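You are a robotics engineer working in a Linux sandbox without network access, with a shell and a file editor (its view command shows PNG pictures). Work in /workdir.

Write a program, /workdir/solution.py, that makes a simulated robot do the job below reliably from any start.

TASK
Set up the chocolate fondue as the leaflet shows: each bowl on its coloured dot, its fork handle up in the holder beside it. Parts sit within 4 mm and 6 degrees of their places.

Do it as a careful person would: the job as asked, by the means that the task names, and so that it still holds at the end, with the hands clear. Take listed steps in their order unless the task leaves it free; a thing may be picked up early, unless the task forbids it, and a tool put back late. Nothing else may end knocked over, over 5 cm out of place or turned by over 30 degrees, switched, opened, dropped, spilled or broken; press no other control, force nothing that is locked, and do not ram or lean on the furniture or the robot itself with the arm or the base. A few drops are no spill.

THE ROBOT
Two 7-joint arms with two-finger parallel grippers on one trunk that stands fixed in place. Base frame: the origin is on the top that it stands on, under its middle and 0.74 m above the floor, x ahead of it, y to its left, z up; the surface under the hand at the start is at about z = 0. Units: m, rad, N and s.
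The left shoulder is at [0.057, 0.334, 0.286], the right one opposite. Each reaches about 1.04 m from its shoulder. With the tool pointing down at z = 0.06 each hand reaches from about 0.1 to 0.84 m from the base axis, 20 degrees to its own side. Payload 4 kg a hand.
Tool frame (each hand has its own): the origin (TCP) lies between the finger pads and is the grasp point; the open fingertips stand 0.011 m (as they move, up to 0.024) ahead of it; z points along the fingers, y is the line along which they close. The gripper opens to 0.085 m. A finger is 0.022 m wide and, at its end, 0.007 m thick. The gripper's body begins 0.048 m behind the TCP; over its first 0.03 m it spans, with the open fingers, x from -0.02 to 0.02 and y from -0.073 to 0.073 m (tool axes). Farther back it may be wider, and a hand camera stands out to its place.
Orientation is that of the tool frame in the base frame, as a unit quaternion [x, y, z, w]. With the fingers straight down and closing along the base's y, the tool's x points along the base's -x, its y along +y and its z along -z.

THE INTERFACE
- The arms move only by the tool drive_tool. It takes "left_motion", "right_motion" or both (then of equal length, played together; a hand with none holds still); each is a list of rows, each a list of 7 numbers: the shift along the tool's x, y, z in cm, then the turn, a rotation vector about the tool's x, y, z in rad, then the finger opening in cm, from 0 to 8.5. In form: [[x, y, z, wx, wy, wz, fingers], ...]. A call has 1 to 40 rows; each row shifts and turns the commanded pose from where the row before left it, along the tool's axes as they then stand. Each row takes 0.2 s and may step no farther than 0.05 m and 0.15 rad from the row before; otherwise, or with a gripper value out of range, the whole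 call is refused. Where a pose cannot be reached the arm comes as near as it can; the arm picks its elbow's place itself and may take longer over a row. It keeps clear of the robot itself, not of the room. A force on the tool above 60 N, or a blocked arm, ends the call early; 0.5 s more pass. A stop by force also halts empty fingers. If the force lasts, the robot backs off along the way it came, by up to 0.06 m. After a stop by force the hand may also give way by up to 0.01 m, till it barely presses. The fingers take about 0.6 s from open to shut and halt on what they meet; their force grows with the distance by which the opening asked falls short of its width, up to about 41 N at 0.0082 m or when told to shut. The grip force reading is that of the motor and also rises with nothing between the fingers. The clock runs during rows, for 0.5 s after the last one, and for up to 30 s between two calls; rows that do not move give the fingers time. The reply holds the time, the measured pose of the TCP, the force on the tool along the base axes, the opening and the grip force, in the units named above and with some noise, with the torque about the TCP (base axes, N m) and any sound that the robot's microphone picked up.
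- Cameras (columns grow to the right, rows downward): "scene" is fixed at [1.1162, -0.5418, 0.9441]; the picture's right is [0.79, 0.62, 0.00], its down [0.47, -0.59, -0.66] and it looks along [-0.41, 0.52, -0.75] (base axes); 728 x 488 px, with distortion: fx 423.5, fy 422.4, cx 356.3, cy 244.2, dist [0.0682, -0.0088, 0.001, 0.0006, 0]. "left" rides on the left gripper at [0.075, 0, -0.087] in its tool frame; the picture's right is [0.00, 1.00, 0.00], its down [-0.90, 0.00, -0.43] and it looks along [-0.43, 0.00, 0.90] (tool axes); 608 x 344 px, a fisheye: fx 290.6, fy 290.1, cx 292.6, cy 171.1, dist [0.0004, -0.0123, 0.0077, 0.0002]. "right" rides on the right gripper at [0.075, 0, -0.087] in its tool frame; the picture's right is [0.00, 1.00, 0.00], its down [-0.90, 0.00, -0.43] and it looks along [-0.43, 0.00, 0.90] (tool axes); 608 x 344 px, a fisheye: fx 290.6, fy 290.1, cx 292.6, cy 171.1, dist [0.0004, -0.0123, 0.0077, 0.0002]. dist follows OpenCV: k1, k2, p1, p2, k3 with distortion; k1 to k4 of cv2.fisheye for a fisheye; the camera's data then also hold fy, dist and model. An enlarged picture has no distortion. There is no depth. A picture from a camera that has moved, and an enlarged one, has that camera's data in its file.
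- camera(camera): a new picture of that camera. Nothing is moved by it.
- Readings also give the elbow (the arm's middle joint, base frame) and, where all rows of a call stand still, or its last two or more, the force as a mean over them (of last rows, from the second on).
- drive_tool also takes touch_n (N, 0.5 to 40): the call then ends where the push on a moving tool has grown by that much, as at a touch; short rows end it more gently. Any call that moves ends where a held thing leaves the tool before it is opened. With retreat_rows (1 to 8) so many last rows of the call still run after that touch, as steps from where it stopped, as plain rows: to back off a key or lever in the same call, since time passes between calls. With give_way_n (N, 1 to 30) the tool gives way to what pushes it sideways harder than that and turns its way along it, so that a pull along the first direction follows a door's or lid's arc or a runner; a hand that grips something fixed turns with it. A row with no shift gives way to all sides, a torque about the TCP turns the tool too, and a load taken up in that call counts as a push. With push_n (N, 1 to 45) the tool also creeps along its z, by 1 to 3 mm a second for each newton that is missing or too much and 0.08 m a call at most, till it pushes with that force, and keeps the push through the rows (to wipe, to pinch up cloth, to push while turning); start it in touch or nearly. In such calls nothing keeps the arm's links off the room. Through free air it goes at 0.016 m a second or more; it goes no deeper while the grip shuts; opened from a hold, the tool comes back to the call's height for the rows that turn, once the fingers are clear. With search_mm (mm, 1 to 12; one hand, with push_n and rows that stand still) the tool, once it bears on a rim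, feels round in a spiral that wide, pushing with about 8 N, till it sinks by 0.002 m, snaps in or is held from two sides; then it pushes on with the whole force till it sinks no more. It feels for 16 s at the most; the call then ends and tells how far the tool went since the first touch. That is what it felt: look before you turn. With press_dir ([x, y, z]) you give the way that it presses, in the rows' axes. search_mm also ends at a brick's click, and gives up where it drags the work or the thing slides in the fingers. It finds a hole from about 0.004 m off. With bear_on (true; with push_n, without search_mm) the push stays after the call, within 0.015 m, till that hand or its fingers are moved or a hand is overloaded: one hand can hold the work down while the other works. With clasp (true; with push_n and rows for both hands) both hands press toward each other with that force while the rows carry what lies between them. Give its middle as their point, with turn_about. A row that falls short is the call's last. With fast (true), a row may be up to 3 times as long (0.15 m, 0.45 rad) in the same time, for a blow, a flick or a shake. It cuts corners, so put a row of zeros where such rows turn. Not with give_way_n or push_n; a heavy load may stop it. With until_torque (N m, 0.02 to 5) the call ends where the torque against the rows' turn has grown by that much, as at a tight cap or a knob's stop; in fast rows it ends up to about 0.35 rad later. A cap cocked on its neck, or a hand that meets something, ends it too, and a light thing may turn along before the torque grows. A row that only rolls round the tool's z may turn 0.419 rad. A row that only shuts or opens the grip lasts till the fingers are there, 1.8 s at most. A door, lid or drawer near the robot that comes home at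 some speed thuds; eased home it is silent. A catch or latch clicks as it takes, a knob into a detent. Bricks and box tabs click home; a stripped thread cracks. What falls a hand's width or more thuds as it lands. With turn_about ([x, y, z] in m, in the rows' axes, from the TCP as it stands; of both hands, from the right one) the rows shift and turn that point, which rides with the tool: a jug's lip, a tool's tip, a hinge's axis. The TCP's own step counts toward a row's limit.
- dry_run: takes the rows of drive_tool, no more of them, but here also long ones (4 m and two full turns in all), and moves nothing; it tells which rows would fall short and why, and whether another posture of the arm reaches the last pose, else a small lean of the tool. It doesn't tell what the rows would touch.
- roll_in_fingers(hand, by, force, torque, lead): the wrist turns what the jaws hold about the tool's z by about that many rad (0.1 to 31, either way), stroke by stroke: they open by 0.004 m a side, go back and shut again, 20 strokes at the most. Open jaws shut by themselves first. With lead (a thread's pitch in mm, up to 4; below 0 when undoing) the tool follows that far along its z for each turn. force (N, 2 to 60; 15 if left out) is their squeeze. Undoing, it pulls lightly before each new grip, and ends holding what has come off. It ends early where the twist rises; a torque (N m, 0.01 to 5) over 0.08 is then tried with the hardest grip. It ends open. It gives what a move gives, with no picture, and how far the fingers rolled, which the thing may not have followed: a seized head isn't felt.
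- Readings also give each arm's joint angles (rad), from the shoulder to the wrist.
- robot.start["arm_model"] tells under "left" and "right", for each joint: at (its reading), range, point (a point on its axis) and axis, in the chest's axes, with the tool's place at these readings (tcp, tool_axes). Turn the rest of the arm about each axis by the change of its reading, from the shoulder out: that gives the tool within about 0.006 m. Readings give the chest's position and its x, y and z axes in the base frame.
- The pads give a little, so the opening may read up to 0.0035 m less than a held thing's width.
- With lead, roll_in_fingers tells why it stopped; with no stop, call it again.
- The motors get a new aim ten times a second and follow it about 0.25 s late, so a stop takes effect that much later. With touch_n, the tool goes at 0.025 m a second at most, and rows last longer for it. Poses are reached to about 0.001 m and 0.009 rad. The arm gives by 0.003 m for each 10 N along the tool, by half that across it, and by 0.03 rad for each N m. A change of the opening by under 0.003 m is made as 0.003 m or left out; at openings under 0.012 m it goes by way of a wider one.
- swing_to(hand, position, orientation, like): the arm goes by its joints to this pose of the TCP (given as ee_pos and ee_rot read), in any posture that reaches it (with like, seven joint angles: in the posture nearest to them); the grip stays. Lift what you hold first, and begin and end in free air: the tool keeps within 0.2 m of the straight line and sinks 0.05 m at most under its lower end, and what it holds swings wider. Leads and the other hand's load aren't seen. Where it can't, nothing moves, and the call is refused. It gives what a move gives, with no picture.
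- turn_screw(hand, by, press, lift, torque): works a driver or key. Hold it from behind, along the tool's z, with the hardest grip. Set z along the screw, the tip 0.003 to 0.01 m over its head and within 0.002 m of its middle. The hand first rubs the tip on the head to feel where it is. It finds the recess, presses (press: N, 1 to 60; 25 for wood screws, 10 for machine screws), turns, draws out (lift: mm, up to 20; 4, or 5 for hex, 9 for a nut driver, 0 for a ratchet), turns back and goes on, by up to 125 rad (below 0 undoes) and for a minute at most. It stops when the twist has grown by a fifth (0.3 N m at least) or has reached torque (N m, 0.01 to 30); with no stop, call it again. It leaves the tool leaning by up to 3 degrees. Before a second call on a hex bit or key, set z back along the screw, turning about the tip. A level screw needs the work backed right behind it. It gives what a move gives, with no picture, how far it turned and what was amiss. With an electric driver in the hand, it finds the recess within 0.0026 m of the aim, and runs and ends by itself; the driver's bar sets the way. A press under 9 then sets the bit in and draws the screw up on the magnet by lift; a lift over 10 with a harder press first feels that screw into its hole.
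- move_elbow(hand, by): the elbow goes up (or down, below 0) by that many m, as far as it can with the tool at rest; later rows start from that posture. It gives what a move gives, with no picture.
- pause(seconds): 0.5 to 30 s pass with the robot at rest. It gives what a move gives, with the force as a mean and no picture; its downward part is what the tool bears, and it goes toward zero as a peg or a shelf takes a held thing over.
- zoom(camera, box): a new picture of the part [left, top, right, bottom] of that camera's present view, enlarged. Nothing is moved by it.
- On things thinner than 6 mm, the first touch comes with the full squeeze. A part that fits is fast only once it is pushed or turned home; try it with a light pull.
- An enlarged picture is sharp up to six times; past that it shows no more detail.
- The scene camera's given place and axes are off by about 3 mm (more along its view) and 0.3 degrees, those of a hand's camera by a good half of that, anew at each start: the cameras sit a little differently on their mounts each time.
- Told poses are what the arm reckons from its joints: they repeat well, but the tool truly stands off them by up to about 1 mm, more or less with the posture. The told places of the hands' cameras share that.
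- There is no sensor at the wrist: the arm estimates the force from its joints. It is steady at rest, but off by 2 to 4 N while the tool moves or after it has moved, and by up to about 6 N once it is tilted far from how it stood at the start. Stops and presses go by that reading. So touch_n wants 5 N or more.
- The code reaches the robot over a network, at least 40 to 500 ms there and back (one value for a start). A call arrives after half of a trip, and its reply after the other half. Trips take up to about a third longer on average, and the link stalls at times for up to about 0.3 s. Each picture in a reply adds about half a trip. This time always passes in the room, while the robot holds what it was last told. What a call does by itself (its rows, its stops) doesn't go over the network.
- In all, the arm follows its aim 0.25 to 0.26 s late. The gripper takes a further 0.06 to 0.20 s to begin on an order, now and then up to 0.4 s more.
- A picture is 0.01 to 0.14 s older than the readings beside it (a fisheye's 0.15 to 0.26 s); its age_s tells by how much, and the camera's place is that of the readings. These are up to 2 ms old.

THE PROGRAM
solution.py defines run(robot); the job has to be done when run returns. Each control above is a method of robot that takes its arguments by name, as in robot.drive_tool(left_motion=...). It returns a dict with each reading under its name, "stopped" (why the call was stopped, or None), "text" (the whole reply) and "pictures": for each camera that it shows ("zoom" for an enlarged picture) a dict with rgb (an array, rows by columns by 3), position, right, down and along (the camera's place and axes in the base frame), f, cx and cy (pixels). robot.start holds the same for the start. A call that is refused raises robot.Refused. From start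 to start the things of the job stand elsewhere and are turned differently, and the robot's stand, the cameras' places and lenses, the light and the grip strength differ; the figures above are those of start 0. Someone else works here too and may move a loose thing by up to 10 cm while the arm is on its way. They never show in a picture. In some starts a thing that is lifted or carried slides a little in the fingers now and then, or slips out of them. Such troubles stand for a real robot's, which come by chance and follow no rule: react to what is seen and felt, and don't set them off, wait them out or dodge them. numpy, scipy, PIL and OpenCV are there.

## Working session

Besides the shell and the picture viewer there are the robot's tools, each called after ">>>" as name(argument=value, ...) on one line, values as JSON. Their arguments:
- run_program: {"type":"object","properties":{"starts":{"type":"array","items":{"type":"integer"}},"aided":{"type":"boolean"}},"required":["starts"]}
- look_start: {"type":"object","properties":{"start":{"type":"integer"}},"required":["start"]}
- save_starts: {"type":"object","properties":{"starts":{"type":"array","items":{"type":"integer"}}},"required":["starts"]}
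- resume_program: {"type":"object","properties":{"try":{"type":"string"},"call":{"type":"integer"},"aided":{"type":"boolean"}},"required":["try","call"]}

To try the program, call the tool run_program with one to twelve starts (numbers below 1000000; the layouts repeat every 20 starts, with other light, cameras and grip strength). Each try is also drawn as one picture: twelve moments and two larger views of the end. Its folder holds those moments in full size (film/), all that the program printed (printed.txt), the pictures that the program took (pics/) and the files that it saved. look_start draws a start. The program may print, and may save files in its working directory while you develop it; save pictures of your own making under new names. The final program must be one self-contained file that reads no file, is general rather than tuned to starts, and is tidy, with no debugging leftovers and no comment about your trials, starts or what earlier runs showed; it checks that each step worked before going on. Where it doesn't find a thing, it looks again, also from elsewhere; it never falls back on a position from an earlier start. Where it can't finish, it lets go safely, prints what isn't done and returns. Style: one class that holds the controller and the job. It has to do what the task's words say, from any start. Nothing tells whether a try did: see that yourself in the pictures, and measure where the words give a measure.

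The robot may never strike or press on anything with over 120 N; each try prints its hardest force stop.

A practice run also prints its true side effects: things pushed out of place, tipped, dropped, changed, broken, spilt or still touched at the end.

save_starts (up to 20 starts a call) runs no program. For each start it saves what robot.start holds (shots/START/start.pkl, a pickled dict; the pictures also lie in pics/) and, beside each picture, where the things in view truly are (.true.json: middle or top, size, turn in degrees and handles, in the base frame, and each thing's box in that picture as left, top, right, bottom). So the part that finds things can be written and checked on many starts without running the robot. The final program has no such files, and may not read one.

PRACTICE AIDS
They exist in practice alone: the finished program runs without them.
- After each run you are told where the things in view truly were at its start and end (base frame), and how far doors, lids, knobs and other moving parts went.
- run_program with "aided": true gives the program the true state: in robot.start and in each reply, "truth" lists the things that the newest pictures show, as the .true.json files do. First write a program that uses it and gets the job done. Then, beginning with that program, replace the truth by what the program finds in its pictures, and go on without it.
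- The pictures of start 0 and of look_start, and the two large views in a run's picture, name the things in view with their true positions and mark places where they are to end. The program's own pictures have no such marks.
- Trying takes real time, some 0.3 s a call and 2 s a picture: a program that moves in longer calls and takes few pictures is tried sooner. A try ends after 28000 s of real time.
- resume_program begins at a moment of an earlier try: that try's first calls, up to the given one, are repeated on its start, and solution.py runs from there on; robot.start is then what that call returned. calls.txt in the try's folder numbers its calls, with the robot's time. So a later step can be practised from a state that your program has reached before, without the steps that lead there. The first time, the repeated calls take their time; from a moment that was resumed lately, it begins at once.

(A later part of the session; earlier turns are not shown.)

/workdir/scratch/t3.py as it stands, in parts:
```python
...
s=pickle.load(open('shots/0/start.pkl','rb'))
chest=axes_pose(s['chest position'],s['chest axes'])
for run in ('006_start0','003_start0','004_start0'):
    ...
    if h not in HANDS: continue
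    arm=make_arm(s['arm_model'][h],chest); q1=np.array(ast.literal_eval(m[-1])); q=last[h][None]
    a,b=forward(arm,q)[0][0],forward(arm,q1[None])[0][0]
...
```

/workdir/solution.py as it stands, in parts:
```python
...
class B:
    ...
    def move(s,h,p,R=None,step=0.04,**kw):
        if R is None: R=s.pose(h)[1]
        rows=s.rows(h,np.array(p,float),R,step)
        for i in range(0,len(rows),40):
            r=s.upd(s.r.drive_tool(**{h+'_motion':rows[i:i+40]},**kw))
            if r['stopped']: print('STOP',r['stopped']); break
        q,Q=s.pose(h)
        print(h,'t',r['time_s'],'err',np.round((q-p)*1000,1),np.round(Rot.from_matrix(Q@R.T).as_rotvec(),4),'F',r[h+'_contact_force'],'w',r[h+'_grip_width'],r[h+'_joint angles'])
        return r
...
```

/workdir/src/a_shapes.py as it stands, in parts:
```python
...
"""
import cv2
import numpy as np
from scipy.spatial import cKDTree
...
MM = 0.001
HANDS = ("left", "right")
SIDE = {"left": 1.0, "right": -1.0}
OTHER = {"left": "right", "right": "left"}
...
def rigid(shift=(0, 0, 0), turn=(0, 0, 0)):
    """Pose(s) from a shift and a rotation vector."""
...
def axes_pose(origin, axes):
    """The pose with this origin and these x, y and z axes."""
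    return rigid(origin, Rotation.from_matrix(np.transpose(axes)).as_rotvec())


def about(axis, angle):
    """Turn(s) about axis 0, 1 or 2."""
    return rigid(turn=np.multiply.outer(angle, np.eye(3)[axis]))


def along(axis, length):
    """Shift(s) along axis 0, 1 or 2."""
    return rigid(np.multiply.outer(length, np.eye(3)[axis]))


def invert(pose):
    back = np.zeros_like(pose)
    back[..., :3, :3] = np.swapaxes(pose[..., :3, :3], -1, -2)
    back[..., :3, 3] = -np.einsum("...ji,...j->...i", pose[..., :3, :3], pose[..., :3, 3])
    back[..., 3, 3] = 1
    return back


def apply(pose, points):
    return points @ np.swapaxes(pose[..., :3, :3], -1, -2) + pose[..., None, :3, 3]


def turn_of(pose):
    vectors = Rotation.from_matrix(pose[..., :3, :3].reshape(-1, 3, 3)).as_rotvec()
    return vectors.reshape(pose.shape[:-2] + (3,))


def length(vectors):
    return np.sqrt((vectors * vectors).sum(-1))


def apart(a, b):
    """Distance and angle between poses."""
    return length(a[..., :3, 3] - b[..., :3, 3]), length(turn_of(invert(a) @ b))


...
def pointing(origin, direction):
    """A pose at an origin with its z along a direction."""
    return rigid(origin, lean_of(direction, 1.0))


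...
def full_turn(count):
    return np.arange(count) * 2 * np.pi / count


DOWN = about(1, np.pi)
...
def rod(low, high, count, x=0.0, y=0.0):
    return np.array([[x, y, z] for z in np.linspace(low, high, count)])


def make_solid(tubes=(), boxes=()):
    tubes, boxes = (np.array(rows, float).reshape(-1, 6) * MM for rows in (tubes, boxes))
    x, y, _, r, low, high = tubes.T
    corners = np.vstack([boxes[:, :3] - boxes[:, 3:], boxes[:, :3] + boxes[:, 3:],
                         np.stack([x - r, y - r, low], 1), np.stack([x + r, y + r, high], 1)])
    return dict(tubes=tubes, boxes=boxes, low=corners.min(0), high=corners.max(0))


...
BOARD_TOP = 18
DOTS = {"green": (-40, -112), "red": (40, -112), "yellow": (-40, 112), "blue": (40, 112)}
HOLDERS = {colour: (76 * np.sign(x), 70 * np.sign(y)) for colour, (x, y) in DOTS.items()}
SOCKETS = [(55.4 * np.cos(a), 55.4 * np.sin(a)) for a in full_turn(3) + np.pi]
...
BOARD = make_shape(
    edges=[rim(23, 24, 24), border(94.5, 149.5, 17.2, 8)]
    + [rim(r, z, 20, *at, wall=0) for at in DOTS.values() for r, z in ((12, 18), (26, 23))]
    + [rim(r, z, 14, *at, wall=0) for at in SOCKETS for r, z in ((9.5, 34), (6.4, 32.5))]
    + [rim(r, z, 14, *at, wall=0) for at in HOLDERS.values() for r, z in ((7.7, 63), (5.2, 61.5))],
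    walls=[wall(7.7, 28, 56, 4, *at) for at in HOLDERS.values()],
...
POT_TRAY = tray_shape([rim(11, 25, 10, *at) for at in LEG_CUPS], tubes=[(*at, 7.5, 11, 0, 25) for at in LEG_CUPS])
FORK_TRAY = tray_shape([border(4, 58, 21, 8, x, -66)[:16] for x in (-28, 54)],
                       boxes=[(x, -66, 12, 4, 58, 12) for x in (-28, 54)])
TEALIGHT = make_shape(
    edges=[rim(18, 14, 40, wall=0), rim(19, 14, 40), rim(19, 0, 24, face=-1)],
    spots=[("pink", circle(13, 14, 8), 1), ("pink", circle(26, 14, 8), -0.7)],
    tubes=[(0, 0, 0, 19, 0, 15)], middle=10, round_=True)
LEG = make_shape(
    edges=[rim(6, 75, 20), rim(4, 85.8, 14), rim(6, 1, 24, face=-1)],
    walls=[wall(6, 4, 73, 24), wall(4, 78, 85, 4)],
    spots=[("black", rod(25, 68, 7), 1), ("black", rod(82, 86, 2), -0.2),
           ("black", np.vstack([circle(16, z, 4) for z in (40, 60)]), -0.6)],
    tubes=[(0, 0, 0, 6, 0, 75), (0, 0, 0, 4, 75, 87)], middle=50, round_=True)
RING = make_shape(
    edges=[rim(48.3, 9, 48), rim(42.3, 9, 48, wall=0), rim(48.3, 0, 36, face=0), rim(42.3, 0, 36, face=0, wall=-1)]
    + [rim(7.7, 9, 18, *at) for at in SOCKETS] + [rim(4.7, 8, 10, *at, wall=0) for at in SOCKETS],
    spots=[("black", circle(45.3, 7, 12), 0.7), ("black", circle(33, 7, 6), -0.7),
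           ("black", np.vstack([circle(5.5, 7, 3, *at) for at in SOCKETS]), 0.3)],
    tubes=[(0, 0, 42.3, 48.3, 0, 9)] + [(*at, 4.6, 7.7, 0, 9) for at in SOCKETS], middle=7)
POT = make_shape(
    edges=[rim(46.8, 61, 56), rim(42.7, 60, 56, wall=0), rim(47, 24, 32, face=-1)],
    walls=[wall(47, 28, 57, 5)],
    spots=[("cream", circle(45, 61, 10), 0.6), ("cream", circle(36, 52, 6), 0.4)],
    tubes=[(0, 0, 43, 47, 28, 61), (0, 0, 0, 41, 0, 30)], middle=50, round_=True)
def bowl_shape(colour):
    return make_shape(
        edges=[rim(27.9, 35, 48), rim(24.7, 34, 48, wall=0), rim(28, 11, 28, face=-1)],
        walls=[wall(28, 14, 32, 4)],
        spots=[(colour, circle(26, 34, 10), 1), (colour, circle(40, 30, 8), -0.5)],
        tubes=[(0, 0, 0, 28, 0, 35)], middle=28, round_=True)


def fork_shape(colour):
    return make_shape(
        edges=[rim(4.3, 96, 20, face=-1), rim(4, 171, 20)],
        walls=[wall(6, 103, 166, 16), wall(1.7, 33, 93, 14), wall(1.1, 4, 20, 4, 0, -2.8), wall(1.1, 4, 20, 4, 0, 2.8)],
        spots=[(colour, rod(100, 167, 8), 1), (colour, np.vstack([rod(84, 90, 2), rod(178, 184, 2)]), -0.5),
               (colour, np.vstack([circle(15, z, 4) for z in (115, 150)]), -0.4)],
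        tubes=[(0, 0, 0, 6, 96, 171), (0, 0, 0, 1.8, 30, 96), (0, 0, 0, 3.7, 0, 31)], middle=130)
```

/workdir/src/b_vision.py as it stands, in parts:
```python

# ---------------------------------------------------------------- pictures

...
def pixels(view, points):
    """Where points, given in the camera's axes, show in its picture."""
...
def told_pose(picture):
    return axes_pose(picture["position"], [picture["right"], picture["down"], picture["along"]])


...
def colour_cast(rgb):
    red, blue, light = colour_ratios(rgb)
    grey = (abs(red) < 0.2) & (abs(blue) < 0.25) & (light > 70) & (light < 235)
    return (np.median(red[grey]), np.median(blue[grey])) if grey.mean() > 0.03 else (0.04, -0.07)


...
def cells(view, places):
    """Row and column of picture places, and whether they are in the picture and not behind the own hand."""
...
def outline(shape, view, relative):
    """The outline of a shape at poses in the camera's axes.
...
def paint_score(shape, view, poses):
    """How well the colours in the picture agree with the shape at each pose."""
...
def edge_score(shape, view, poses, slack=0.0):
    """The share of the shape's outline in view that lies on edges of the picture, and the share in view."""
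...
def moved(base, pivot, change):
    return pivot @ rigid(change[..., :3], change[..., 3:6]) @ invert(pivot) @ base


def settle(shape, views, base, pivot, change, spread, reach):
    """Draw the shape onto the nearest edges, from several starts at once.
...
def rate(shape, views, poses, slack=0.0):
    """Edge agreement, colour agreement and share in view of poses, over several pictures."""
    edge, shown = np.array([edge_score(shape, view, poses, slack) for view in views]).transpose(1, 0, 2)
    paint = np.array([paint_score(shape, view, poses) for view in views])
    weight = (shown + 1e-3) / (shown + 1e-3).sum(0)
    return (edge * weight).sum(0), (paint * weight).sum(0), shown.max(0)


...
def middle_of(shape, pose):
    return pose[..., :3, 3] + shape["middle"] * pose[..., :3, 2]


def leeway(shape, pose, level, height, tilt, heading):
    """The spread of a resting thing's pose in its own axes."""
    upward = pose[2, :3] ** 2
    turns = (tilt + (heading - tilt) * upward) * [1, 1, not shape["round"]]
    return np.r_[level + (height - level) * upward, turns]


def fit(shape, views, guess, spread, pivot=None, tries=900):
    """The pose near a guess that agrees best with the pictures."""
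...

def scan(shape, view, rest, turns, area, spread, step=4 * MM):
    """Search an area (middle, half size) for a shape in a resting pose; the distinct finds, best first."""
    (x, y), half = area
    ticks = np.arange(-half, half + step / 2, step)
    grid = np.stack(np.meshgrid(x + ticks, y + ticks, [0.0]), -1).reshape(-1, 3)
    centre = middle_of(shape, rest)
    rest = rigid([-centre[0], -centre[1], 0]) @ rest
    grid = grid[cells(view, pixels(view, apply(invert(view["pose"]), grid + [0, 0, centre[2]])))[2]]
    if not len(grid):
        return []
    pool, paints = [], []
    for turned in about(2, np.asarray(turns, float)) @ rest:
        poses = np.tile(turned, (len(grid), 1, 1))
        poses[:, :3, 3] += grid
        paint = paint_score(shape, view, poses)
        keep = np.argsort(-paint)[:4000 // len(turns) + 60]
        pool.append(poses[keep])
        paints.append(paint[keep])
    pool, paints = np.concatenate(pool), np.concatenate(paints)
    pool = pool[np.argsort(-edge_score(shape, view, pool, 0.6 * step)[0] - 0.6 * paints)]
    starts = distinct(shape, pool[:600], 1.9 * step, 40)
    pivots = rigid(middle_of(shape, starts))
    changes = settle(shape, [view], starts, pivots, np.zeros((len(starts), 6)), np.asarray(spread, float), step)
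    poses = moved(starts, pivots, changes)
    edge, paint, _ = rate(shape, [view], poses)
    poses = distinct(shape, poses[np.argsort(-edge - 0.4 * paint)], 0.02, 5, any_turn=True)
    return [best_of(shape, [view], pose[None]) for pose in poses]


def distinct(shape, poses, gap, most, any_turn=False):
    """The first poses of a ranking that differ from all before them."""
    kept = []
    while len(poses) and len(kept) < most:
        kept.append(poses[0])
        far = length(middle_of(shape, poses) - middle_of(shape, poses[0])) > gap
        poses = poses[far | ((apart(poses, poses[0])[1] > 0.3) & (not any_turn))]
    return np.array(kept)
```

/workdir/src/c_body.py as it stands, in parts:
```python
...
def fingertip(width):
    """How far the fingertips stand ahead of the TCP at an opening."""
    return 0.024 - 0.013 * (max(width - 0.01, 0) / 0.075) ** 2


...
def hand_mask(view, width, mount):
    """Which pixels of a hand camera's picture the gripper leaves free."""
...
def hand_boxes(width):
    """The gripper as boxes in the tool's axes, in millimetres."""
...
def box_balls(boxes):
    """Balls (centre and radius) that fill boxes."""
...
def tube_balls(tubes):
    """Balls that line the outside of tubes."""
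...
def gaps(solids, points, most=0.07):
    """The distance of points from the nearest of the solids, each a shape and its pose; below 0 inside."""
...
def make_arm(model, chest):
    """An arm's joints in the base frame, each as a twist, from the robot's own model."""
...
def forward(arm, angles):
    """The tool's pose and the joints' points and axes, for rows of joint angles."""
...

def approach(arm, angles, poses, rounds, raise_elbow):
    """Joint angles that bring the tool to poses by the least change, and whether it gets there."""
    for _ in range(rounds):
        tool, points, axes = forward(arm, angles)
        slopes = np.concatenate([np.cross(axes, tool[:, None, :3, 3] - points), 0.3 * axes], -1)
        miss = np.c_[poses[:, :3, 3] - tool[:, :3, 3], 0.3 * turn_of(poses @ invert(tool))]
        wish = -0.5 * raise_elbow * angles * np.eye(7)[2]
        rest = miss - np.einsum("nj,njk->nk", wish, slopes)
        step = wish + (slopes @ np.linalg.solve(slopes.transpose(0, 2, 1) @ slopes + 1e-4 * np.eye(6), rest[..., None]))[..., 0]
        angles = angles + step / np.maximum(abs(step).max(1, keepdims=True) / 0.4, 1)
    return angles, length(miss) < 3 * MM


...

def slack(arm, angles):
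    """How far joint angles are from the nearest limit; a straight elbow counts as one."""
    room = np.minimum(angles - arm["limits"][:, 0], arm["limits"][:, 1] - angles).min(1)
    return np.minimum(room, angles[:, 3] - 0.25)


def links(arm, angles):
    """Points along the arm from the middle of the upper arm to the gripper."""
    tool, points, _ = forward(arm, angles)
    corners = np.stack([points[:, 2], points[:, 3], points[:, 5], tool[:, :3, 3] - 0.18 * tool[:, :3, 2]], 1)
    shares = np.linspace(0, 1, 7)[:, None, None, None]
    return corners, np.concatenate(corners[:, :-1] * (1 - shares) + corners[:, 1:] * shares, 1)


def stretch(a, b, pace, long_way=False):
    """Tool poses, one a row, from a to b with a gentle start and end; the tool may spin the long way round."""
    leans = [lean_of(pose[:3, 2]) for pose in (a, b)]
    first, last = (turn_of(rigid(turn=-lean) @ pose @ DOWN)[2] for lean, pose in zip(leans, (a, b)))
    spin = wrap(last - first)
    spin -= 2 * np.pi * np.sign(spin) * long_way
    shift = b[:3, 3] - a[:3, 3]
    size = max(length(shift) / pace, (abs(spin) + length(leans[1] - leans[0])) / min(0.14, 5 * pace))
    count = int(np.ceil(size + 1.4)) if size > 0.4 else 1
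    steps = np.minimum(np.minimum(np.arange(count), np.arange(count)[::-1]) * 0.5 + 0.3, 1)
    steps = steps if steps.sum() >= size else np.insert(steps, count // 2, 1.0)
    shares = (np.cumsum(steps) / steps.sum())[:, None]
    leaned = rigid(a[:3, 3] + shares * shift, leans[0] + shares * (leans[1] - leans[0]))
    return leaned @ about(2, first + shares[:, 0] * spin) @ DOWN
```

```bash
cd /workdir; python3 - <<'E'
s=open('src/c_body.py').read()
a=s.index('def approach('); b=s.index('def slack(')
s=s[:a]+'''def follow(arm, angles, path):
    """The joint angles along a path of tool poses, each by the least change; None if the arm cannot follow."""
    angles, trail = np.array([angles], float), []
    least = min(slack(arm, angles)[0] - 0.02, 0.12)
    for pose in path:
        for _ in range(3):
            tool, points, axes = (part[0] for part in forward(arm, angles))
            slopes = np.c_[np.cross(axes, tool[:3, 3] - points), 0.3 * axes]
            miss = np.r_[pose[:3, 3] - tool[:3, 3], 0.3 * turn_of(pose @ invert(tool))]
            angles = angles + slopes @ np.linalg.solve(slopes.T @ slopes + 1e-5 * np.eye(6), miss)
        if length(miss) > 2 * MM or slack(arm, angles)[0] < least:
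            return None
        trail.append(angles[0])
    return np.array(trail)


'''+s[b:]
s=s.replace("angles[:, 3] - 0.25)","angles[:, 3] - 0.2)")
s=s.replace('''    steps = steps if steps.sum() >= size else np.insert(steps, count // 2, 1.0)
''','')
s=s.replace('''    count = int(np.ceil(size + 1.4)) if size > 0.4 else 1
    steps = np.minimum(np.minimum(np.arange(count), np.arange(count)[::-1]) * 0.5 + 0.3, 1)
''','''    rows = np.arange(int(np.ceil(size + 1.8)) if size > 0.3 else 1)
    steps = np.minimum(0.3 + 0.5 * np.minimum(rows, rows[::-1]), 1)
''')
open('src/c_body.py','w').write(s)
E
cat > src/d_parts.py <<'E'


# ---------------------------------------------------------------- the parts and their places

def grip(height, ahead, lean=0.0, offset=0.0, bearing=0.0, flip=0.0):
    """A tool pose in a part's axes; the pads touch at a height and offset, so many mm ahead of the TCP."""
    touch = about(2, bearing) @ rigid([0, offset * MM, height * MM]) @ about(2, flip)
    return touch @ DOWN @ about(1, lean) @ along(2, -ahead * MM)


def lying_grip(height, past, lean, width, **more):
    """A grip on a lying part, with the fingertips so many mm below its axis."""
    slant = abs(np.pi / 2 - abs(lean))
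    return grip(height, fingertip(width * MM) / MM - (past - 11 * np.sin(slant)) / np.cos(slant), lean, **more)


def make_part(shape, place, depth, width, opening, grips, squeeze=0, turns=24, radius=None, needs=()):
    """A part with its place on the board, how deep it goes in there, and its grips, each with a cost."""
    return dict(shape=shape, place=rigid(np.multiply(place, MM)), depth=depth * MM, width=width * MM,
                opening=opening * MM, squeeze=squeeze * MM, turns=about(2, full_turn(turns)), needs=needs,
                grips=np.array([pose for pose, _ in grips]), costs=np.array([cost for _, cost in grips]),
                balls=tube_balls(shape["tubes"]), radius=radius)


def make_parts():
    """The parts in the leaflet's order; forks on the right come first, as the hand reaches in from the left."""
    slants, flips = (-0.8, 0.8), (0, np.pi)
    parts = {"tealight": make_part(
        TEALIGHT, (0, 0, BOARD_TOP), 6, 37.5, 52, squeeze=32, grips=[(grip(12, 18.5), 0)]
        + [(grip(12, 20, lean), 1) for lean in (-0.17, 0.17)] + [(lying_grip(13, 4, lean, 38), 4) for lean in slants])}
    legs = ["leg 1", "leg 2", "leg 3"]
    for name, at in zip(legs, SOCKETS):
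        parts[name] = make_part(
            LEG, (*at, BOARD_TOP), 16, 12, 26, grips=[(grip(62, 11, lean), 3 * abs(lean)) for lean in (0, -0.17, 0.17, -0.35)]
            + [(lying_grip(62, 5, lean, 12), 4 + lean) for lean in slants])
    parts["ring"] = make_part(
        RING, (0, 0, 93), 12, 7.3, 26, turns=3, needs=legs, grips=[
            (grip(5, 20.5, lean, 44.6, np.radians(bearing - 90), flip), 6 * abs(lean) + abs(bearing) / 50)
            for bearing in (-22.5, -7.5, 7.5, 22.5) for flip in flips for lean in (0, -0.1, 0.1)])
    parts["pot"] = make_part(
        POT, (0, 0, 74), 28, 9, 28, needs=["ring"],
        grips=[(grip(50, 12, lean, 44, 0, flip), 8 * abs(lean)) for flip in flips for lean in (0, -0.17, 0.17)]
        + [(lying_grip(54, 10, lean, 9, offset=44, flip=flip), 4) for lean in slants for flip in flips])
    for colour, at in DOTS.items():
        parts[colour + " bowl"] = make_part(
            bowl_shape(colour), (*at, BOARD_TOP), 5, 56, 68, squeeze=49,
            grips=[(grip(24, 9, lean), 2 * abs(lean)) for lean in (0, -0.17, 0.17, -0.35)]
            + [(lying_grip(24, 9, lean, 56), 4) for lean in slants])
    for colour, at in HOLDERS.items():
        parts[colour + " fork"] = make_part(
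            fork_shape(colour), (*at, BOARD_TOP), 45, 11.7, 18,
            grips=[(lying_grip(height, 5.5, np.pi / 2 - slant, 12), 2 * abs(slant - 0.07) + (158 - height) / 40)
                   for height in (158, 135, 115) for slant in (-0.12, 0, 0.12)] + [(grip(160, 10), 3)])
    return parts


PARTS = make_parts()
SHAPES = {"board": BOARD, "pot tray": POT_TRAY, "fork tray": FORK_TRAY,
          **{name: part["shape"] for name, part in PARTS.items()}}
KITS = {"right": ["pot tray", *list(PARTS)[:6]], "left": ["fork tray", *list(PARTS)[6:]]}

# Room that is kept free: the table, the leaflet that leans back behind the board, and the table's far ends.
TABLE = make_solid(boxes=[(500, 0, -50, 900, 1200, 50)]
                   + [(500, side * 850, 0, 600, 300, 70) for side in (-1, 1)]
                   + [(200, side * 850, 0, 220, 260, 280) for side in (-1, 1)])
LEAFLET = make_solid(boxes=[(-168, 0, -80, 168, 330, 80)])
LEAFLET_PLACE = rigid([-0.11, 0, 0], [0, np.radians(54), 0])
E
cat > src/e_job.py <<'E'


# ---------------------------------------------------------------- the controller and the job

HOVER = 0.07        # the hand looks at a part from so far before it grips
ROOM = 0.015        # kept around the hand and its load on the way
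FULL_OPENING = 0.085
LONGEST_REACH = 0.724


class Fondue:
    """Keeps a model of what stands on the table, plans the arms' ways through it, and does the job."""

    def __init__(self, robot):
        start = robot.start
        chest = axes_pose(start["chest position"], start["chest axes"])
        self.robot = robot
        self.tool, self.angles, self.width = {}, {}, {}
        self.note(start)
        self.arm = {hand: make_arm(start["arm_model"][hand], chest) for hand in HANDS}
        self.told_mount = {hand: invert(self.tool[hand]) @ told_pose(start["pictures"][hand]) for hand in HANDS}
        self.mount = dict(self.told_mount)
        self.cast = {hand: colour_cast(start["pictures"][hand]["rgb"]) for hand in HANDS}
        self.opening = {hand: FULL_OPENING for hand in HANDS}
        self.held = {hand: None for hand in HANDS}
        self.grasp = {}         # the held part's pose in the tool's axes
        self.pose = {}          # where each thing that isn't held was last seen
        self.done = set()
        self.missed = set()     # not seen again where it was

    # ------------------------------------------------------------ moving

    def note(self, reply):
        for hand in HANDS:
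            turn = Rotation.from_quat(reply[hand + "_ee_rot"]).as_rotvec()
            self.tool[hand] = rigid(reply[hand + "_ee_pos"], turn)
            self.angles[hand] = np.array(reply[hand + "_joint angles"])
            self.width[hand] = reply[hand + "_grip_width"]
        return reply["stopped"]

    def drive(self, hand, path, **options):
        """Send the tool along poses, one a row. Tells why it stopped early, or None."""
        steps = invert(np.concatenate([self.tool[hand][None], path[:-1]])) @ path
        rows = np.c_[100 * steps[:, :3, 3], turn_of(steps), np.full(len(path), 100 * self.opening[hand])]
        for first in range(0, len(rows), 40):
            stopped = self.note(self.robot.drive_tool(**{hand + "_motion": rows[first:first + 40].tolist()}, **options))
            name = self.held[hand]
            if name and self.width[hand] < PARTS[name]["width"] - 0.0045:
                self.pose[name], self.held[hand] = self.held_pose(hand), None
                self.missed.add(name)
                raise RuntimeError(f"the {name} slipped out")
            if stopped:
                return stopped
        return None

    def straight(self, hand, goal, pace=0.02, **options):
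        return self.drive(hand, stretch(self.tool[hand], goal, pace), **options)

    def set_fingers(self, hand, opening):
        if opening != self.opening[hand]:
            self.opening[hand] = opening
            self.drive(hand, self.tool[hand][None])

    def held_pose(self, hand):
        return self.tool[hand] @ self.grasp[self.held[hand]]

    def solids(self, hand, without=None):
        """All that a hand may run into, or that may hide something from it."""
        other = OTHER[hand]
        behind = self.pose["board"][0, 3] if "board" in self.pose else 0.58
        found = [(TABLE, np.eye(4)), (LEAFLET, along(0, behind) @ LEAFLET_PLACE),
                 (make_solid(boxes=hand_boxes(self.width[other])), self.tool[other])]
        corners = links(self.arm[other], self.angles[other][None])[0][0]
        for a, b in zip(corners, corners[1:]):
            found.append((make_solid([(0, 0, 0, 48, -20, length(b - a) / MM + 20)]), pointing(a, b - a)))
        found += [(SHAPES[name], pose) for name, pose in self.pose.items() if name != without]
        if self.held[other] not in (None, without):
            found.append((SHAPES[self.held[other]], self.held_pose(other)))
        return found

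    def clearance(self, hand, poses, width=None, without=None, loaded=True):
        """The least gap between the gripper, with its load, and anything else, for each tool pose."""
        balls = box_balls(hand_boxes(self.width[hand] if width is None else width) * MM)
        name = self.held[hand]
        if name and loaded:
            load = PARTS[name]["balls"]
            balls = np.vstack([balls, np.c_[apply(self.grasp[name], load[:, :3]), load[:, 3]]])
        return (gaps(self.solids(hand, without), apply(poses, balls[:, :3])) - balls[:, 3]).min(-1)

    def wrist_reach(self, hand, poses):
        return poses[..., :3, 3] - 0.31 * poses[..., :3, 2] - self.arm[hand]["points"][1]

    def awkwardness(self, hand, poses):
        """A cost for tool poses that stretch or fold the arm or twist the wrist; endless out of reach."""
        wrist = self.wrist_reach(hand, poses)
        reach = length(wrist)
        outward = (poses[..., :2, 0] * wrist[..., :2]).sum(-1) / length(wrist[..., :2])
        cost = 60 * np.maximum(reach - 0.69, 0) + 10 * np.maximum(0.4 - reach, 0) + 2 * np.maximum(-0.4 - outward, 0)
        return np.where(reach < LONGEST_REACH, cost, np.inf)

    def effort(self, hand, poses):
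        distance, angle = apart(self.tool[hand], poses)
        return 2 * distance + 0.25 * angle

    def raised(self, hand, pose, height):
        """A tool pose lifted to a height, and drawn in toward the shoulder as far as that needs."""
        pose = along(2, max(height - pose[2, 3], 0)) @ pose
        wrist = self.wrist_reach(hand, pose)
        level = np.sqrt(max(0.705 ** 2 - wrist[2] ** 2, 0.01))
        return rigid([*wrist[:2] * min(level / length(wrist[:2]) - 1, 0), 0]) @ pose

    def route(self, hand, goal):
        """The lowest free way to a tool pose that the arm can follow, with its joint angles; or None."""
        start, solids = self.tool[hand], self.solids(hand)
        pace = 0.03 if self.held[hand] else 0.045
        heights = max(start[2, 3], goal[2, 3]) + np.array([0, 0.03, 0.06, 0.1, 0.15, 0.21, 0.28])
        ways = [[start, goal]] + [[start, self.raised(hand, start, z), self.raised(hand, goal, z), goal]
                                  for z in heights[heights < 0.5]]
        for corners in ways:
            for long_way in (False, True):
                legs = [(a, b, long_way and index == (len(corners) - 1) // 2)
                        for index, (a, b) in enumerate(zip(corners, corners[1:])) if max(apart(a, b)) > 1e-6]
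                path, fine = (np.concatenate([start[None]] + [stretch(a, b, step, way) for a, b, way in legs])
                              for step in (pace, 0.015))
                trail = follow(self.arm[hand], self.angles[hand], path)
                if trail is None or gaps(solids, links(self.arm[hand], trail)[1]).min() < 0.055:
                    continue
                gap = self.clearance(hand, fine)
                gone = np.r_[0, np.cumsum(np.dot([1, 0.1], apart(fine[:-1], fine[1:])))]
                wanted = np.minimum(ROOM, np.minimum(gap[0] + 0.1 * gone, gap[-1] + 0.1 * (gone[-1] - gone)))
                if (gap > wanted - 0.002).all():
                    return path, trail[-1]
        return None

    def travel(self, hand, goals):
        """Go to the first of some tool poses to which there is a way. Tells which one it was."""
        for _ in range(2):
            for index, goal in enumerate(goals):
                way = self.route(hand, goal)
                if way:
                    self.go(hand, way[0])
                    return index
            self.raise_elbow(hand)
        raise RuntimeError(f"the {hand} arm finds no free way")

    def go(self, hand, path):
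        stopped = self.drive(hand, path)
        if stopped or apart(self.tool[hand], path[-1])[0] > 0.01:
            raise RuntimeError(f"the {hand} arm was held up on its way ({stopped})")

    def raise_elbow(self, hand):
        """Bring an elbow that has drifted outward back up."""
        if abs(self.angles[hand][2]) > 0.5:
            try:
                self.note(self.robot.move_elbow(hand=hand, by=0.3))
            except self.robot.Refused:
                pass

    def park(self, hand):
        spots = rigid([0.42, 0.42 * SIDE[hand], 0.3]) @ about(2, full_turn(12)) @ DOWN
        cost = self.awkwardness(hand, spots) + self.effort(hand, spots)
        if apart(self.tool[hand], spots[0])[0] > 0.03:
            self.travel(hand, spots[np.argsort(cost)[:4]])

    # ------------------------------------------------------------ looking

    def picture(self, hand, point=None, radius=None):
        """A hand camera's picture: all of it, or enlarged to so many metres around a point."""
        lens = self.robot.start["pictures"][hand]
        if radius is None:
            picture = self.robot.camera(camera=hand)["pictures"][hand]
        else:
            ahead = apply(invert(self.tool[hand] @ self.mount[hand]), point[None])[0]
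            size = np.array(lens["rgb"].shape[1::-1])
            half = np.clip(lens["f"] * np.arctan2(radius, length(ahead)), 52, size[1] / 2)
            centre = np.clip(pixels(lens, ahead), half, size - half)
            box = np.r_[centre - half, centre + half].astype(int).tolist()
            picture = self.robot.zoom(camera=hand, box=box)["pictures"]["zoom"]
        self.tool[hand] = told_pose(picture) @ invert(self.told_mount[hand])
        view = dict(picture, hand=hand, pose=self.tool[hand] @ self.mount[hand], cast=self.cast[hand], maps={},
                    blur=0.7 if radius is None else 1.0)
        view["free"] = hand_mask(view, self.width[hand], self.mount[hand])
        return view

    def sight_lines(self, hand, eyes, points, name):
        """Which of the points of a thing can be seen from each eye, with all else in the way."""
        solids = self.solids(hand, name)[2:]
        if self.held[hand] not in (None, name):
            solids.append((SHAPES[self.held[hand]], self.held_pose(hand)))
        rays = eyes[..., None, :] - points
        reach = length(rays)[..., None]
        steps = np.minimum(np.r_[2:30:2.5, 30:260:7] * MM, 0.9 * reach) / reach
        return gaps(solids, points[:, None] + steps[..., None] * rays[..., None, :], 0.002).min(-1) > 0

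    def measure(self, name, views, guess, spread, pivot=None):
        """Fit a thing near a guess, leaving out what other things hide of it."""
        shape, trimmed = SHAPES[name], []
        for view in views:
            points = apply(guess, outline(shape, view, (invert(view["pose"]) @ guess)[None])[0][0])
            trimmed.append(dict(view, in_sight=self.sight_lines(view["hand"], view["pose"][:3, 3], points, name)))
        return fit(shape, trimmed, guess, spread, pivot)

    def go_and_look(self, hand, points, distance, unlike=(), name=None, sideways=False):
        """Bring a camera to where it sees the points, from another side than in the earlier views."""
        point = points.mean(0)
        leans = (-0.6, -0.3, 1.0, 1.25) if sideways else (-0.3, 0, 0.2, 0.45)
        tools = (about(2, full_turn(18))[:, None] @ DOWN @ about(1, np.array(leans))).reshape(-1, 4, 4)
        sights = (tools @ self.mount[hand] @ about(0, 0.17))[:, :3, 2]
        eyes = point - distance * sights
        tools[:, :3, 3] = eyes - apply(tools, self.mount[hand][None, :3, 3])[:, 0]
        cost = self.awkwardness(hand, tools) + self.effort(hand, tools)
        cost[self.clearance(hand, tools) < ROOM] = np.inf
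        cost += 8 * (1 - self.sight_lines(hand, eyes, points, name).mean(-1))
        for view in unlike:
            earlier = point - view["pose"][:3, 3]
            if sideways:
                cost += 8 * np.maximum(abs(np.cos(np.arctan2(*sights.T[:2]) - np.arctan2(*earlier[:2]))) - 0.5, 0)
            else:
                cost += 12 * np.maximum(0.5 - length(sights - earlier / length(earlier)), 0)
        order = np.argsort(cost)[:10]
        self.travel(hand, tools[order[np.isfinite(cost[order])]])

    def move_board(self, pose):
        change = pose @ invert(self.pose.get("board", pose))
        self.pose["board"] = pose
        for name in self.done:
            self.pose[name] = change @ self.pose[name]

    def spot(self, name, views, point, heights, lying=False):
        """Search the pictures for a thing around a point. Tells whether it is there, and notes its pose."""
        shape, finds = SHAPES[name], []
        rests = [] if "fork" in name and name in PARTS else [(np.eye(4), 1 if shape["round"] else 72)]
        if not rests or lying and name != "ring":
            rests.append((along(2, shape["high"][0]) @ about(1, np.pi / 2), 36))
        twins = [middle_of(shape, self.pose[twin]) for twin in self.pose
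                 if twin != name and SHAPES[twin] is shape and twin not in self.missed]
        for view in views:
            for (rest, turns), height in itertools.product(rests, heights):
                for pose in scan(shape, view, along(2, height) @ rest, full_turn(turns), point):
                    if all(length(middle_of(shape, pose) - twin) > 0.01 for twin in twins):
                        finds.append(self.measure(name, views, pose, leeway(shape, pose, 0.004, 0.005, 0.03, 0.04)))
            best = max(finds, key=lambda find: find["score"], default=None)
            if best and is_seen(best):
                if name == "board":
                    self.move_board(best["pose"])
                self.pose[name] = best["pose"]
                self.missed.discard(name)
                return True
        return False

    def survey(self, hand, point, distance=0.3):
        """Two pictures of the table around a point, from different sides."""
        self.set_fingers(hand, FULL_OPENING)
        views = []
        for _ in range(2):
            self.go_and_look(hand, np.array([point]), distance, views)
            views.append(self.picture(hand))
        return views

    def find(self, name):
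        """Look for a thing where it was last, and then over all of the table."""
        last = middle_of(SHAPES[name], self.pose.pop(name))[:2] if name in self.pose else np.array([0.5, 0])
        ahead = self.pose["board"][0, 3] if "board" in self.pose else 0.5
        spots = np.array([[ahead + x, y] for x in (-0.03, 0.12) for y in (-0.42, -0.21, 0, 0.21, 0.42)])
        for x, y in [last, *spots[np.argsort(length(spots - last))]]:
            hand = "left" if y > 0 else "right"
            hand = OTHER[hand] if self.held[hand] else hand
            if not self.held[OTHER[hand]]:
                self.park(OTHER[hand])
            point = np.array([x, y, 0.02])
            heights = (0.0,) if name not in PARTS else (0.003, 0.018)
            if self.spot(name, self.survey(hand, point), point, heights, name in PARTS):
                return
        raise RuntimeError(f"the {name} is nowhere to be seen")

    def calibrate(self, hand):
        """Find how a camera sits on its mount, from pictures of the board with the hand turned three ways."""
        board, views, finds = self.pose["board"], [], []
        outward = board[:3, 3] - self.arm[hand]["points"][1]
        turns = np.array([-1.7, 0, 1.7]) * (-1 if self.angles[hand][6] > 0 else 1)
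        for turn in turns + np.arctan2(outward[1], outward[0]) + np.pi:
            self.travel(hand, [rigid([*board[:2, 3], 0.17]) @ about(2, turn) @ DOWN])
            views.append(self.picture(hand, board[:3, 3], 0.2))
            finds.append(self.measure("board", views[-1:], board, [0.005, 0.005, 0.004, 0.005, 0.005, 0.02]))
        if not all(map(is_seen, finds)):
            raise RuntimeError("the board is not where it was")
        board, fix = fit_mount(views, [find["pose"] for find in finds])
        self.mount[hand] = self.mount[hand] @ fix
        self.move_board(board)

    def measure_board(self, views):
        """Bring the board's pose up to date. Tells whether it showed in the pictures."""
        for size in (0.002, 0.02):
            find = self.measure("board", views, self.pose["board"], [size, size, 0.001, 0.002, 0.002, 4 * size])
            if find["edge"] > 0.5:
                self.move_board(find["pose"])
                return True
        return False

    def still_there(self, name, view):
        """Bring a loose thing's pose up to date from a picture. False if it should show there and doesn't."""
        shape, pose = SHAPES[name], self.pose[name]
        find = self.measure(name, [view], pose, leeway(shape, pose, 0.002, 0.001, 0.006, 0.025))
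        if is_seen(find):
            self.pose[name] = find["pose"]
            return True
        return None if find["shown"] < 0.6 else False

    # ------------------------------------------------------------ picking

    def place_of(self, name):
        """The poses in which a part is in its place."""
        return self.pose["board"] @ PARTS[name]["place"] @ PARTS[name]["turns"]

    def crowding(self, hand, name, poses, moves):
        """A cost for having the fingers around a part at tool poses, and for the moves that belong to that."""
        cost = np.maximum.reduce([self.awkwardness(hand, move) for move in [poses, *moves]])
        open_ = np.isfinite(cost)
        gap = np.minimum.reduce([self.clearance(hand, move[open_], PARTS[name]["opening"], name, False)
                                 for move in [poses, *moves]])
        cost[open_] += np.where(gap > -1.5 * MM, 3 * np.exp(-gap / 0.003) + np.exp(-gap / 0.015), np.inf)
        return cost

    def placing_cost(self, hand, name, places):
        return self.crowding(hand, name, places, [along(2, up) @ places for up in (0.02, PARTS[name]["depth"] + 0.025)])

    def plan_pick(self, hand, name):
        """A grip from which the part can also be put in its place, and the way to look at it; or None."""
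        part = PARTS[name]
        grips = part["turns"][:, None] @ part["grips"]
        picks, places = self.pose[name] @ grips, self.place_of(name)[:, None] @ part["grips"]
        hovers = picks @ along(2, -HOVER)
        place_cost = self.placing_cost(hand, name, places)
        cost = np.where((abs(picks[..., 2, 1]) < 0.35) & (picks[..., 2, 2] < -0.55), part["costs"], np.inf)
        usable = np.isfinite(cost)
        moves = [picks @ along(2, -0.02), hovers, along(2, 0.04) @ picks]
        cost[usable] += self.crowding(hand, name, picks[usable], [move[usable] for move in moves])
        cost += place_cost.min(0) + self.effort(hand, hovers)
        for turn, style in zip(*np.unravel_index(np.argsort(cost, None)[:12], cost.shape)):
            way = np.isfinite(cost[turn, style]) and self.route(hand, hovers[turn, style])
            if not way:
                continue
            down = follow(self.arm[hand], way[1], stretch(hovers[turn, style], picks[turn, style], 0.03))
            ends = places[np.argsort(place_cost[:, style])[:min(4, np.isfinite(place_cost[:, style]).sum())], style]
            if down is not None and any(
                    follow(self.arm[hand], down[-1], stretch(picks[turn, style], end, 0.045, long_way)) is not None
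                    for end in ends for long_way in (False, True)):
                return grips[turn, style], way[0]
        return None

    def reach_for(self, name):
        """Bring a hand over a part and see that it is there. Gives the hand and the grip."""
        for _ in range(4):
            if name in self.missed or name not in self.pose:
                self.find(name)
            first = "left" if self.pose[name][1, 3] > self.pose["board"][1, 3] else "right"
            for hand in (first, OTHER[first]):
                self.park(OTHER[hand])
                self.set_fingers(hand, FULL_OPENING)
                self.raise_elbow(hand)
                plan = self.plan_pick(hand, name)
                if plan:
                    break
            else:
                raise RuntimeError(f"there is no room to grip the {name}")
            self.go(hand, plan[1])
            middle = middle_of(SHAPES[name], self.pose[name])
            view = self.picture(hand, middle, 0.12)
            near = [other for other in PARTS if other in self.pose and other not in self.done | self.missed
                    and length(middle_of(SHAPES[other], self.pose[other]) - middle) < 0.12]
            seen = {other: self.still_there(other, view) for other in near}
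            gone = [other for other in near if seen[other] is False or other == name and not seen[other]]
            if not gone:
                return hand, plan[0]
            self.missed.update(gone)
            views = self.survey(hand, middle * [1, 1, 0] + [0, 0, 0.02])
            for other in gone:
                self.spot(other, views, middle, (0.003, 0.018), True)
        raise RuntimeError(f"the {name} doesn't stay where it was seen")

    def pick(self, name):
        part = PARTS[name]
        hand, held_at = self.reach_for(name)
        goal = self.pose[name] @ held_at
        self.set_fingers(hand, part["opening"])
        blocked = self.straight(hand, goal @ along(2, -0.03)) or any(
            self.straight(hand, goal @ along(2, -back), 0.004, touch_n=9) for back in (0.012, 0))
        if not blocked or apart(self.tool[hand], goal)[0] < 0.002:
            self.set_fingers(hand, part["squeeze"])
        if abs(self.width[hand] - part["width"]) > 0.004:
            self.missed.add(name)
            raise RuntimeError(f"the fingers didn't close on the {name}")
        self.grasp[name] = invert(goal) @ self.pose.pop(name)
        self.held[hand] = name
        self.source = self.held_pose(hand)
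        self.straight(hand, along(2, 0.04) @ self.tool[hand], 0.012)
        return hand

    # ------------------------------------------------------------ placing

    def measure_held(self, hand, name, mouth):
        """See how the part sits in the fingers, and the board below it."""
        shape, pose = SHAPES[name], self.held_pose(hand)
        foot = apply(invert(self.mount[hand]), self.grasp[name][None, :3, 3])[0]
        if foot[1] < 0.25 * foot[2]:
            views = [self.picture(hand, pose[:3, 3], 0.07 + shape["high"][0])]
            spread = np.array([0.002, 0.0007, 0.002, 0.012, 0.03, 0.012 if name != "ring" else 0.04])
        else:
            watcher, views = OTHER[hand], []
            points = np.vstack([apply(pose, rod(0, 100, 5) * MM), [mouth] * 2, mouth - [0, 0, 0.025]])
            self.set_fingers(watcher, FULL_OPENING)
            for _ in range(2):
                self.go_and_look(watcher, points, 0.27, views, name, True)
                views.append(self.picture(watcher, points.mean(0), 0.11))
            spread = np.array([0.003, 0.002, 0.002, 0.03, 0.04, 0.015])
        pivot = self.tool[hand] @ along(2, 0.015)
        for scale in (1, 3):
            find = self.measure(name, views, self.held_pose(hand), scale * spread, pivot)
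            if find["edge"] > 0.65:
                break
        if find["edge"] > 0.45:
            self.grasp[name] = invert(self.tool[hand]) @ find["pose"]
        if not self.measure_board(views):
            self.find("board")
        return find["edge"] > 0.45

    def carry(self, hand, name):
        """Bring the part over its place. Tells by which of its turns it goes in."""
        above = PARTS[name]["depth"] + 0.02
        places = self.place_of(name) @ invert(self.grasp[name])
        cost = self.placing_cost(hand, name, places) + self.effort(hand, along(2, above) @ places)
        order = np.argsort(cost)[:8]
        order = order[np.isfinite(cost[order])]
        return order[self.travel(hand, along(2, above) @ places[order])]

    def put(self, hand, name):
        """Set the held part into its place and let go."""
        depth, failures, turn = PARTS[name]["depth"], 0, self.carry(hand, name)
        for _ in range(7):
            expected = self.place_of(name)[turn] @ invert(self.grasp[name])
            seen = self.measure_held(hand, name, self.place_of(name)[turn][:3, 3] + [0, 0, depth])
            seated = self.place_of(name)[turn] @ invert(self.grasp[name])
            distance, angle = apart(expected, seated)
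            if not seen:
                continue
            if distance > 0.008 or angle > 0.1:
                turn = self.carry(hand, name)
                continue
            for above in (0.012, 0.007, 0.003):
                self.straight(hand, along(2, depth + above) @ seated, 0.006)
            self.straight(hand, along(2, -0.005) @ seated, 0.0025, touch_n=7 + 2 * failures)
            if self.tool[hand][2, 3] < seated[2, 3] + min(0.45 * depth, 0.004):
                self.pose[name] = self.held_pose(hand)
                self.let_go(hand, PARTS[name]["opening"])
                return
            failures += 1
            self.straight(hand, along(2, depth + 0.012) @ seated, 0.01)
        raise RuntimeError(f"the {name} doesn't go into its place")

    def let_go(self, hand, opening):
        self.held[hand] = None
        self.set_fingers(hand, opening)
        self.straight(hand, along(2, 0.04) @ self.tool[hand], 0.012)

    def is_placed(self, name, pose):
        off = invert(self.place_of(name)) @ pose
        off = off[np.argmin(length(turn_of(off)))]
        if "fork" in name:
            return length(apply(off, rod(45, 45, 1) * MM)[0, :2]) < 0.006 and abs(off[2, 3]) < 0.006 and off[2, 2] > 0.97
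        return length(off[:3, 3]) < 0.0035 and off[2, 2] > np.cos(0.09)

    def check(self, hand, name):
        """Look whether a part stands in its place."""
        shape, views = SHAPES[name], []
        self.set_fingers(hand, FULL_OPENING)
        fork = "fork" in name
        hand = OTHER[hand] if fork else hand
        for _ in range(3):
            points = apply(self.pose[name], shape["edges"][::8, :3])
            if views or not fork:
                self.go_and_look(hand, points, 0.27 if fork else 0.2, views, name, fork)
            views.append(self.picture(hand, points.mean(0), 0.13 if fork else 0.1))
            self.measure_board(views)
            find = self.measure(name, views, self.pose[name], leeway(shape, self.pose[name], 0.003, 0.002, 0.05, 0.03))
            if is_seen(find):
                self.pose[name] = find["pose"]
                if self.is_placed(name, find["pose"]):
                    return
                if len(views) > 1:
                    break
        else:
            self.missed.add(name)
        raise RuntimeError(f"the {name} doesn't stand in its place")

    # ------------------------------------------------------------ the job

    def recover(self):
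        """Put down what is held where it was taken from, and draw the hands out of the work."""
        for hand in HANDS:
            name = self.held[hand]
            if name:
                back = self.source @ invert(self.grasp[name])
                self.travel(hand, [along(2, 0.04) @ back])
                self.straight(hand, along(2, -0.01) @ back, 0.003, touch_n=7)
                self.pose[name] = self.held_pose(hand)
                self.let_go(hand, PARTS[name]["opening"])
            elif self.clearance(hand, self.tool[hand][None], FULL_OPENING)[0] < 0.005:
                self.let_go(hand, max(self.opening[hand], min(self.width[hand] + 0.007, FULL_OPENING)))

    def attempt(self, what, step, times):
        """Try a step until it works. Tells whether it did."""
        for _ in range(times):
            try:
                self.recover()
                step()
                return True
            except (RuntimeError, self.robot.Refused) as trouble:
                print(f"{what}: {trouble}")
        return False

    def get_ready(self):
        self.find("board")
        for hand in ("left", "right"):
            self.park(OTHER[hand])
            self.raise_elbow(hand)
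            self.calibrate(hand)
            point = self.pose["board"][:3, 3] + [0.07, 0.33 * SIDE[hand], 0.02]
            views = self.survey(hand, point)
            for name in KITS[hand]:
                self.spot(name, views, point, (0.0,) if name not in PARTS else (0.017,) if "fork" in name else (0.005,))

    def install(self, name):
        hand = self.pick(name)
        self.put(hand, name)
        self.check(hand, name)
        self.done.add(name)

    def work(self):
        if self.attempt("getting ready", self.get_ready, 3):
            for name, part in PARTS.items():
                if self.done.issuperset(part["needs"]):
                    self.attempt(name, lambda: self.install(name), 5)
        for hand in HANDS:
            self.attempt("clearing the hands", lambda: self.park(hand), 2)
        left = [name for name in PARTS if name not in self.done]
        print("Not done: " + ", ".join(left) if left else "The fondue is set up.")


def run(robot):
    Fondue(robot).work()
E
python3 - <<'E'
s=open('/workdir/src/a_shapes.py').read()
s=s.replace('import cv2\n','import itertools\n\nimport cv2\n')
open('/workdir/src/a_shapes.py','w').write(s)
s=open('/workdir/src/b_vision.py').read()
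a=s.index('def scan('); b=s.index('def distinct(')
s=s[:a]+'''def is_seen(find):
    return find["edge"] > 0.55 and find["paint"] > 0.3 and find["shown"] > 0.3


def scan(shape, view, rest, turns, point, half=0.22):
    """Search around a point for a shape in a resting pose, turned any of some ways; likely poses, best first."""
    step = float(np.clip(0.06 * (shape["high"] - shape["low"])[:2].min(), 4 * MM, 10 * MM))
    ticks = np.arange(-half, half + step / 2, step)
    grid = np.stack(np.meshgrid(point[0] + ticks, point[1] + ticks, [0.0]), -1).reshape(-1, 3)
    centre = middle_of(shape, rest)
    rest = rigid([-centre[0], -centre[1], 0]) @ rest
    grid = grid[cells(view, pixels(view, apply(invert(view["pose"]), grid + [0, 0, centre[2]])))[2]]
    pool, paints = [], []
    for turned in about(2, turns) @ rest:
        poses = np.tile(turned, (len(grid), 1, 1))
        poses[:, :3, 3] += grid
        paint = paint_score(shape, view, poses)
        keep = np.argsort(-paint)[:3000 // len(turns) + 40]
        pool.append(poses[keep[paint[keep] > 0.15]])
        paints.append(paint[keep[paint[keep] > 0.15]])
    pool, paints = np.concatenate(pool), np.concatenate(paints)
    if not len(pool):
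        return []
    pool = pool[np.argsort(-edge_score(shape, view, pool, 0.6 * step)[0] - 0.6 * paints)]
    starts = distinct(shape, pool[:600], 1.9 * step, 40)
    pivots = rigid(middle_of(shape, starts))
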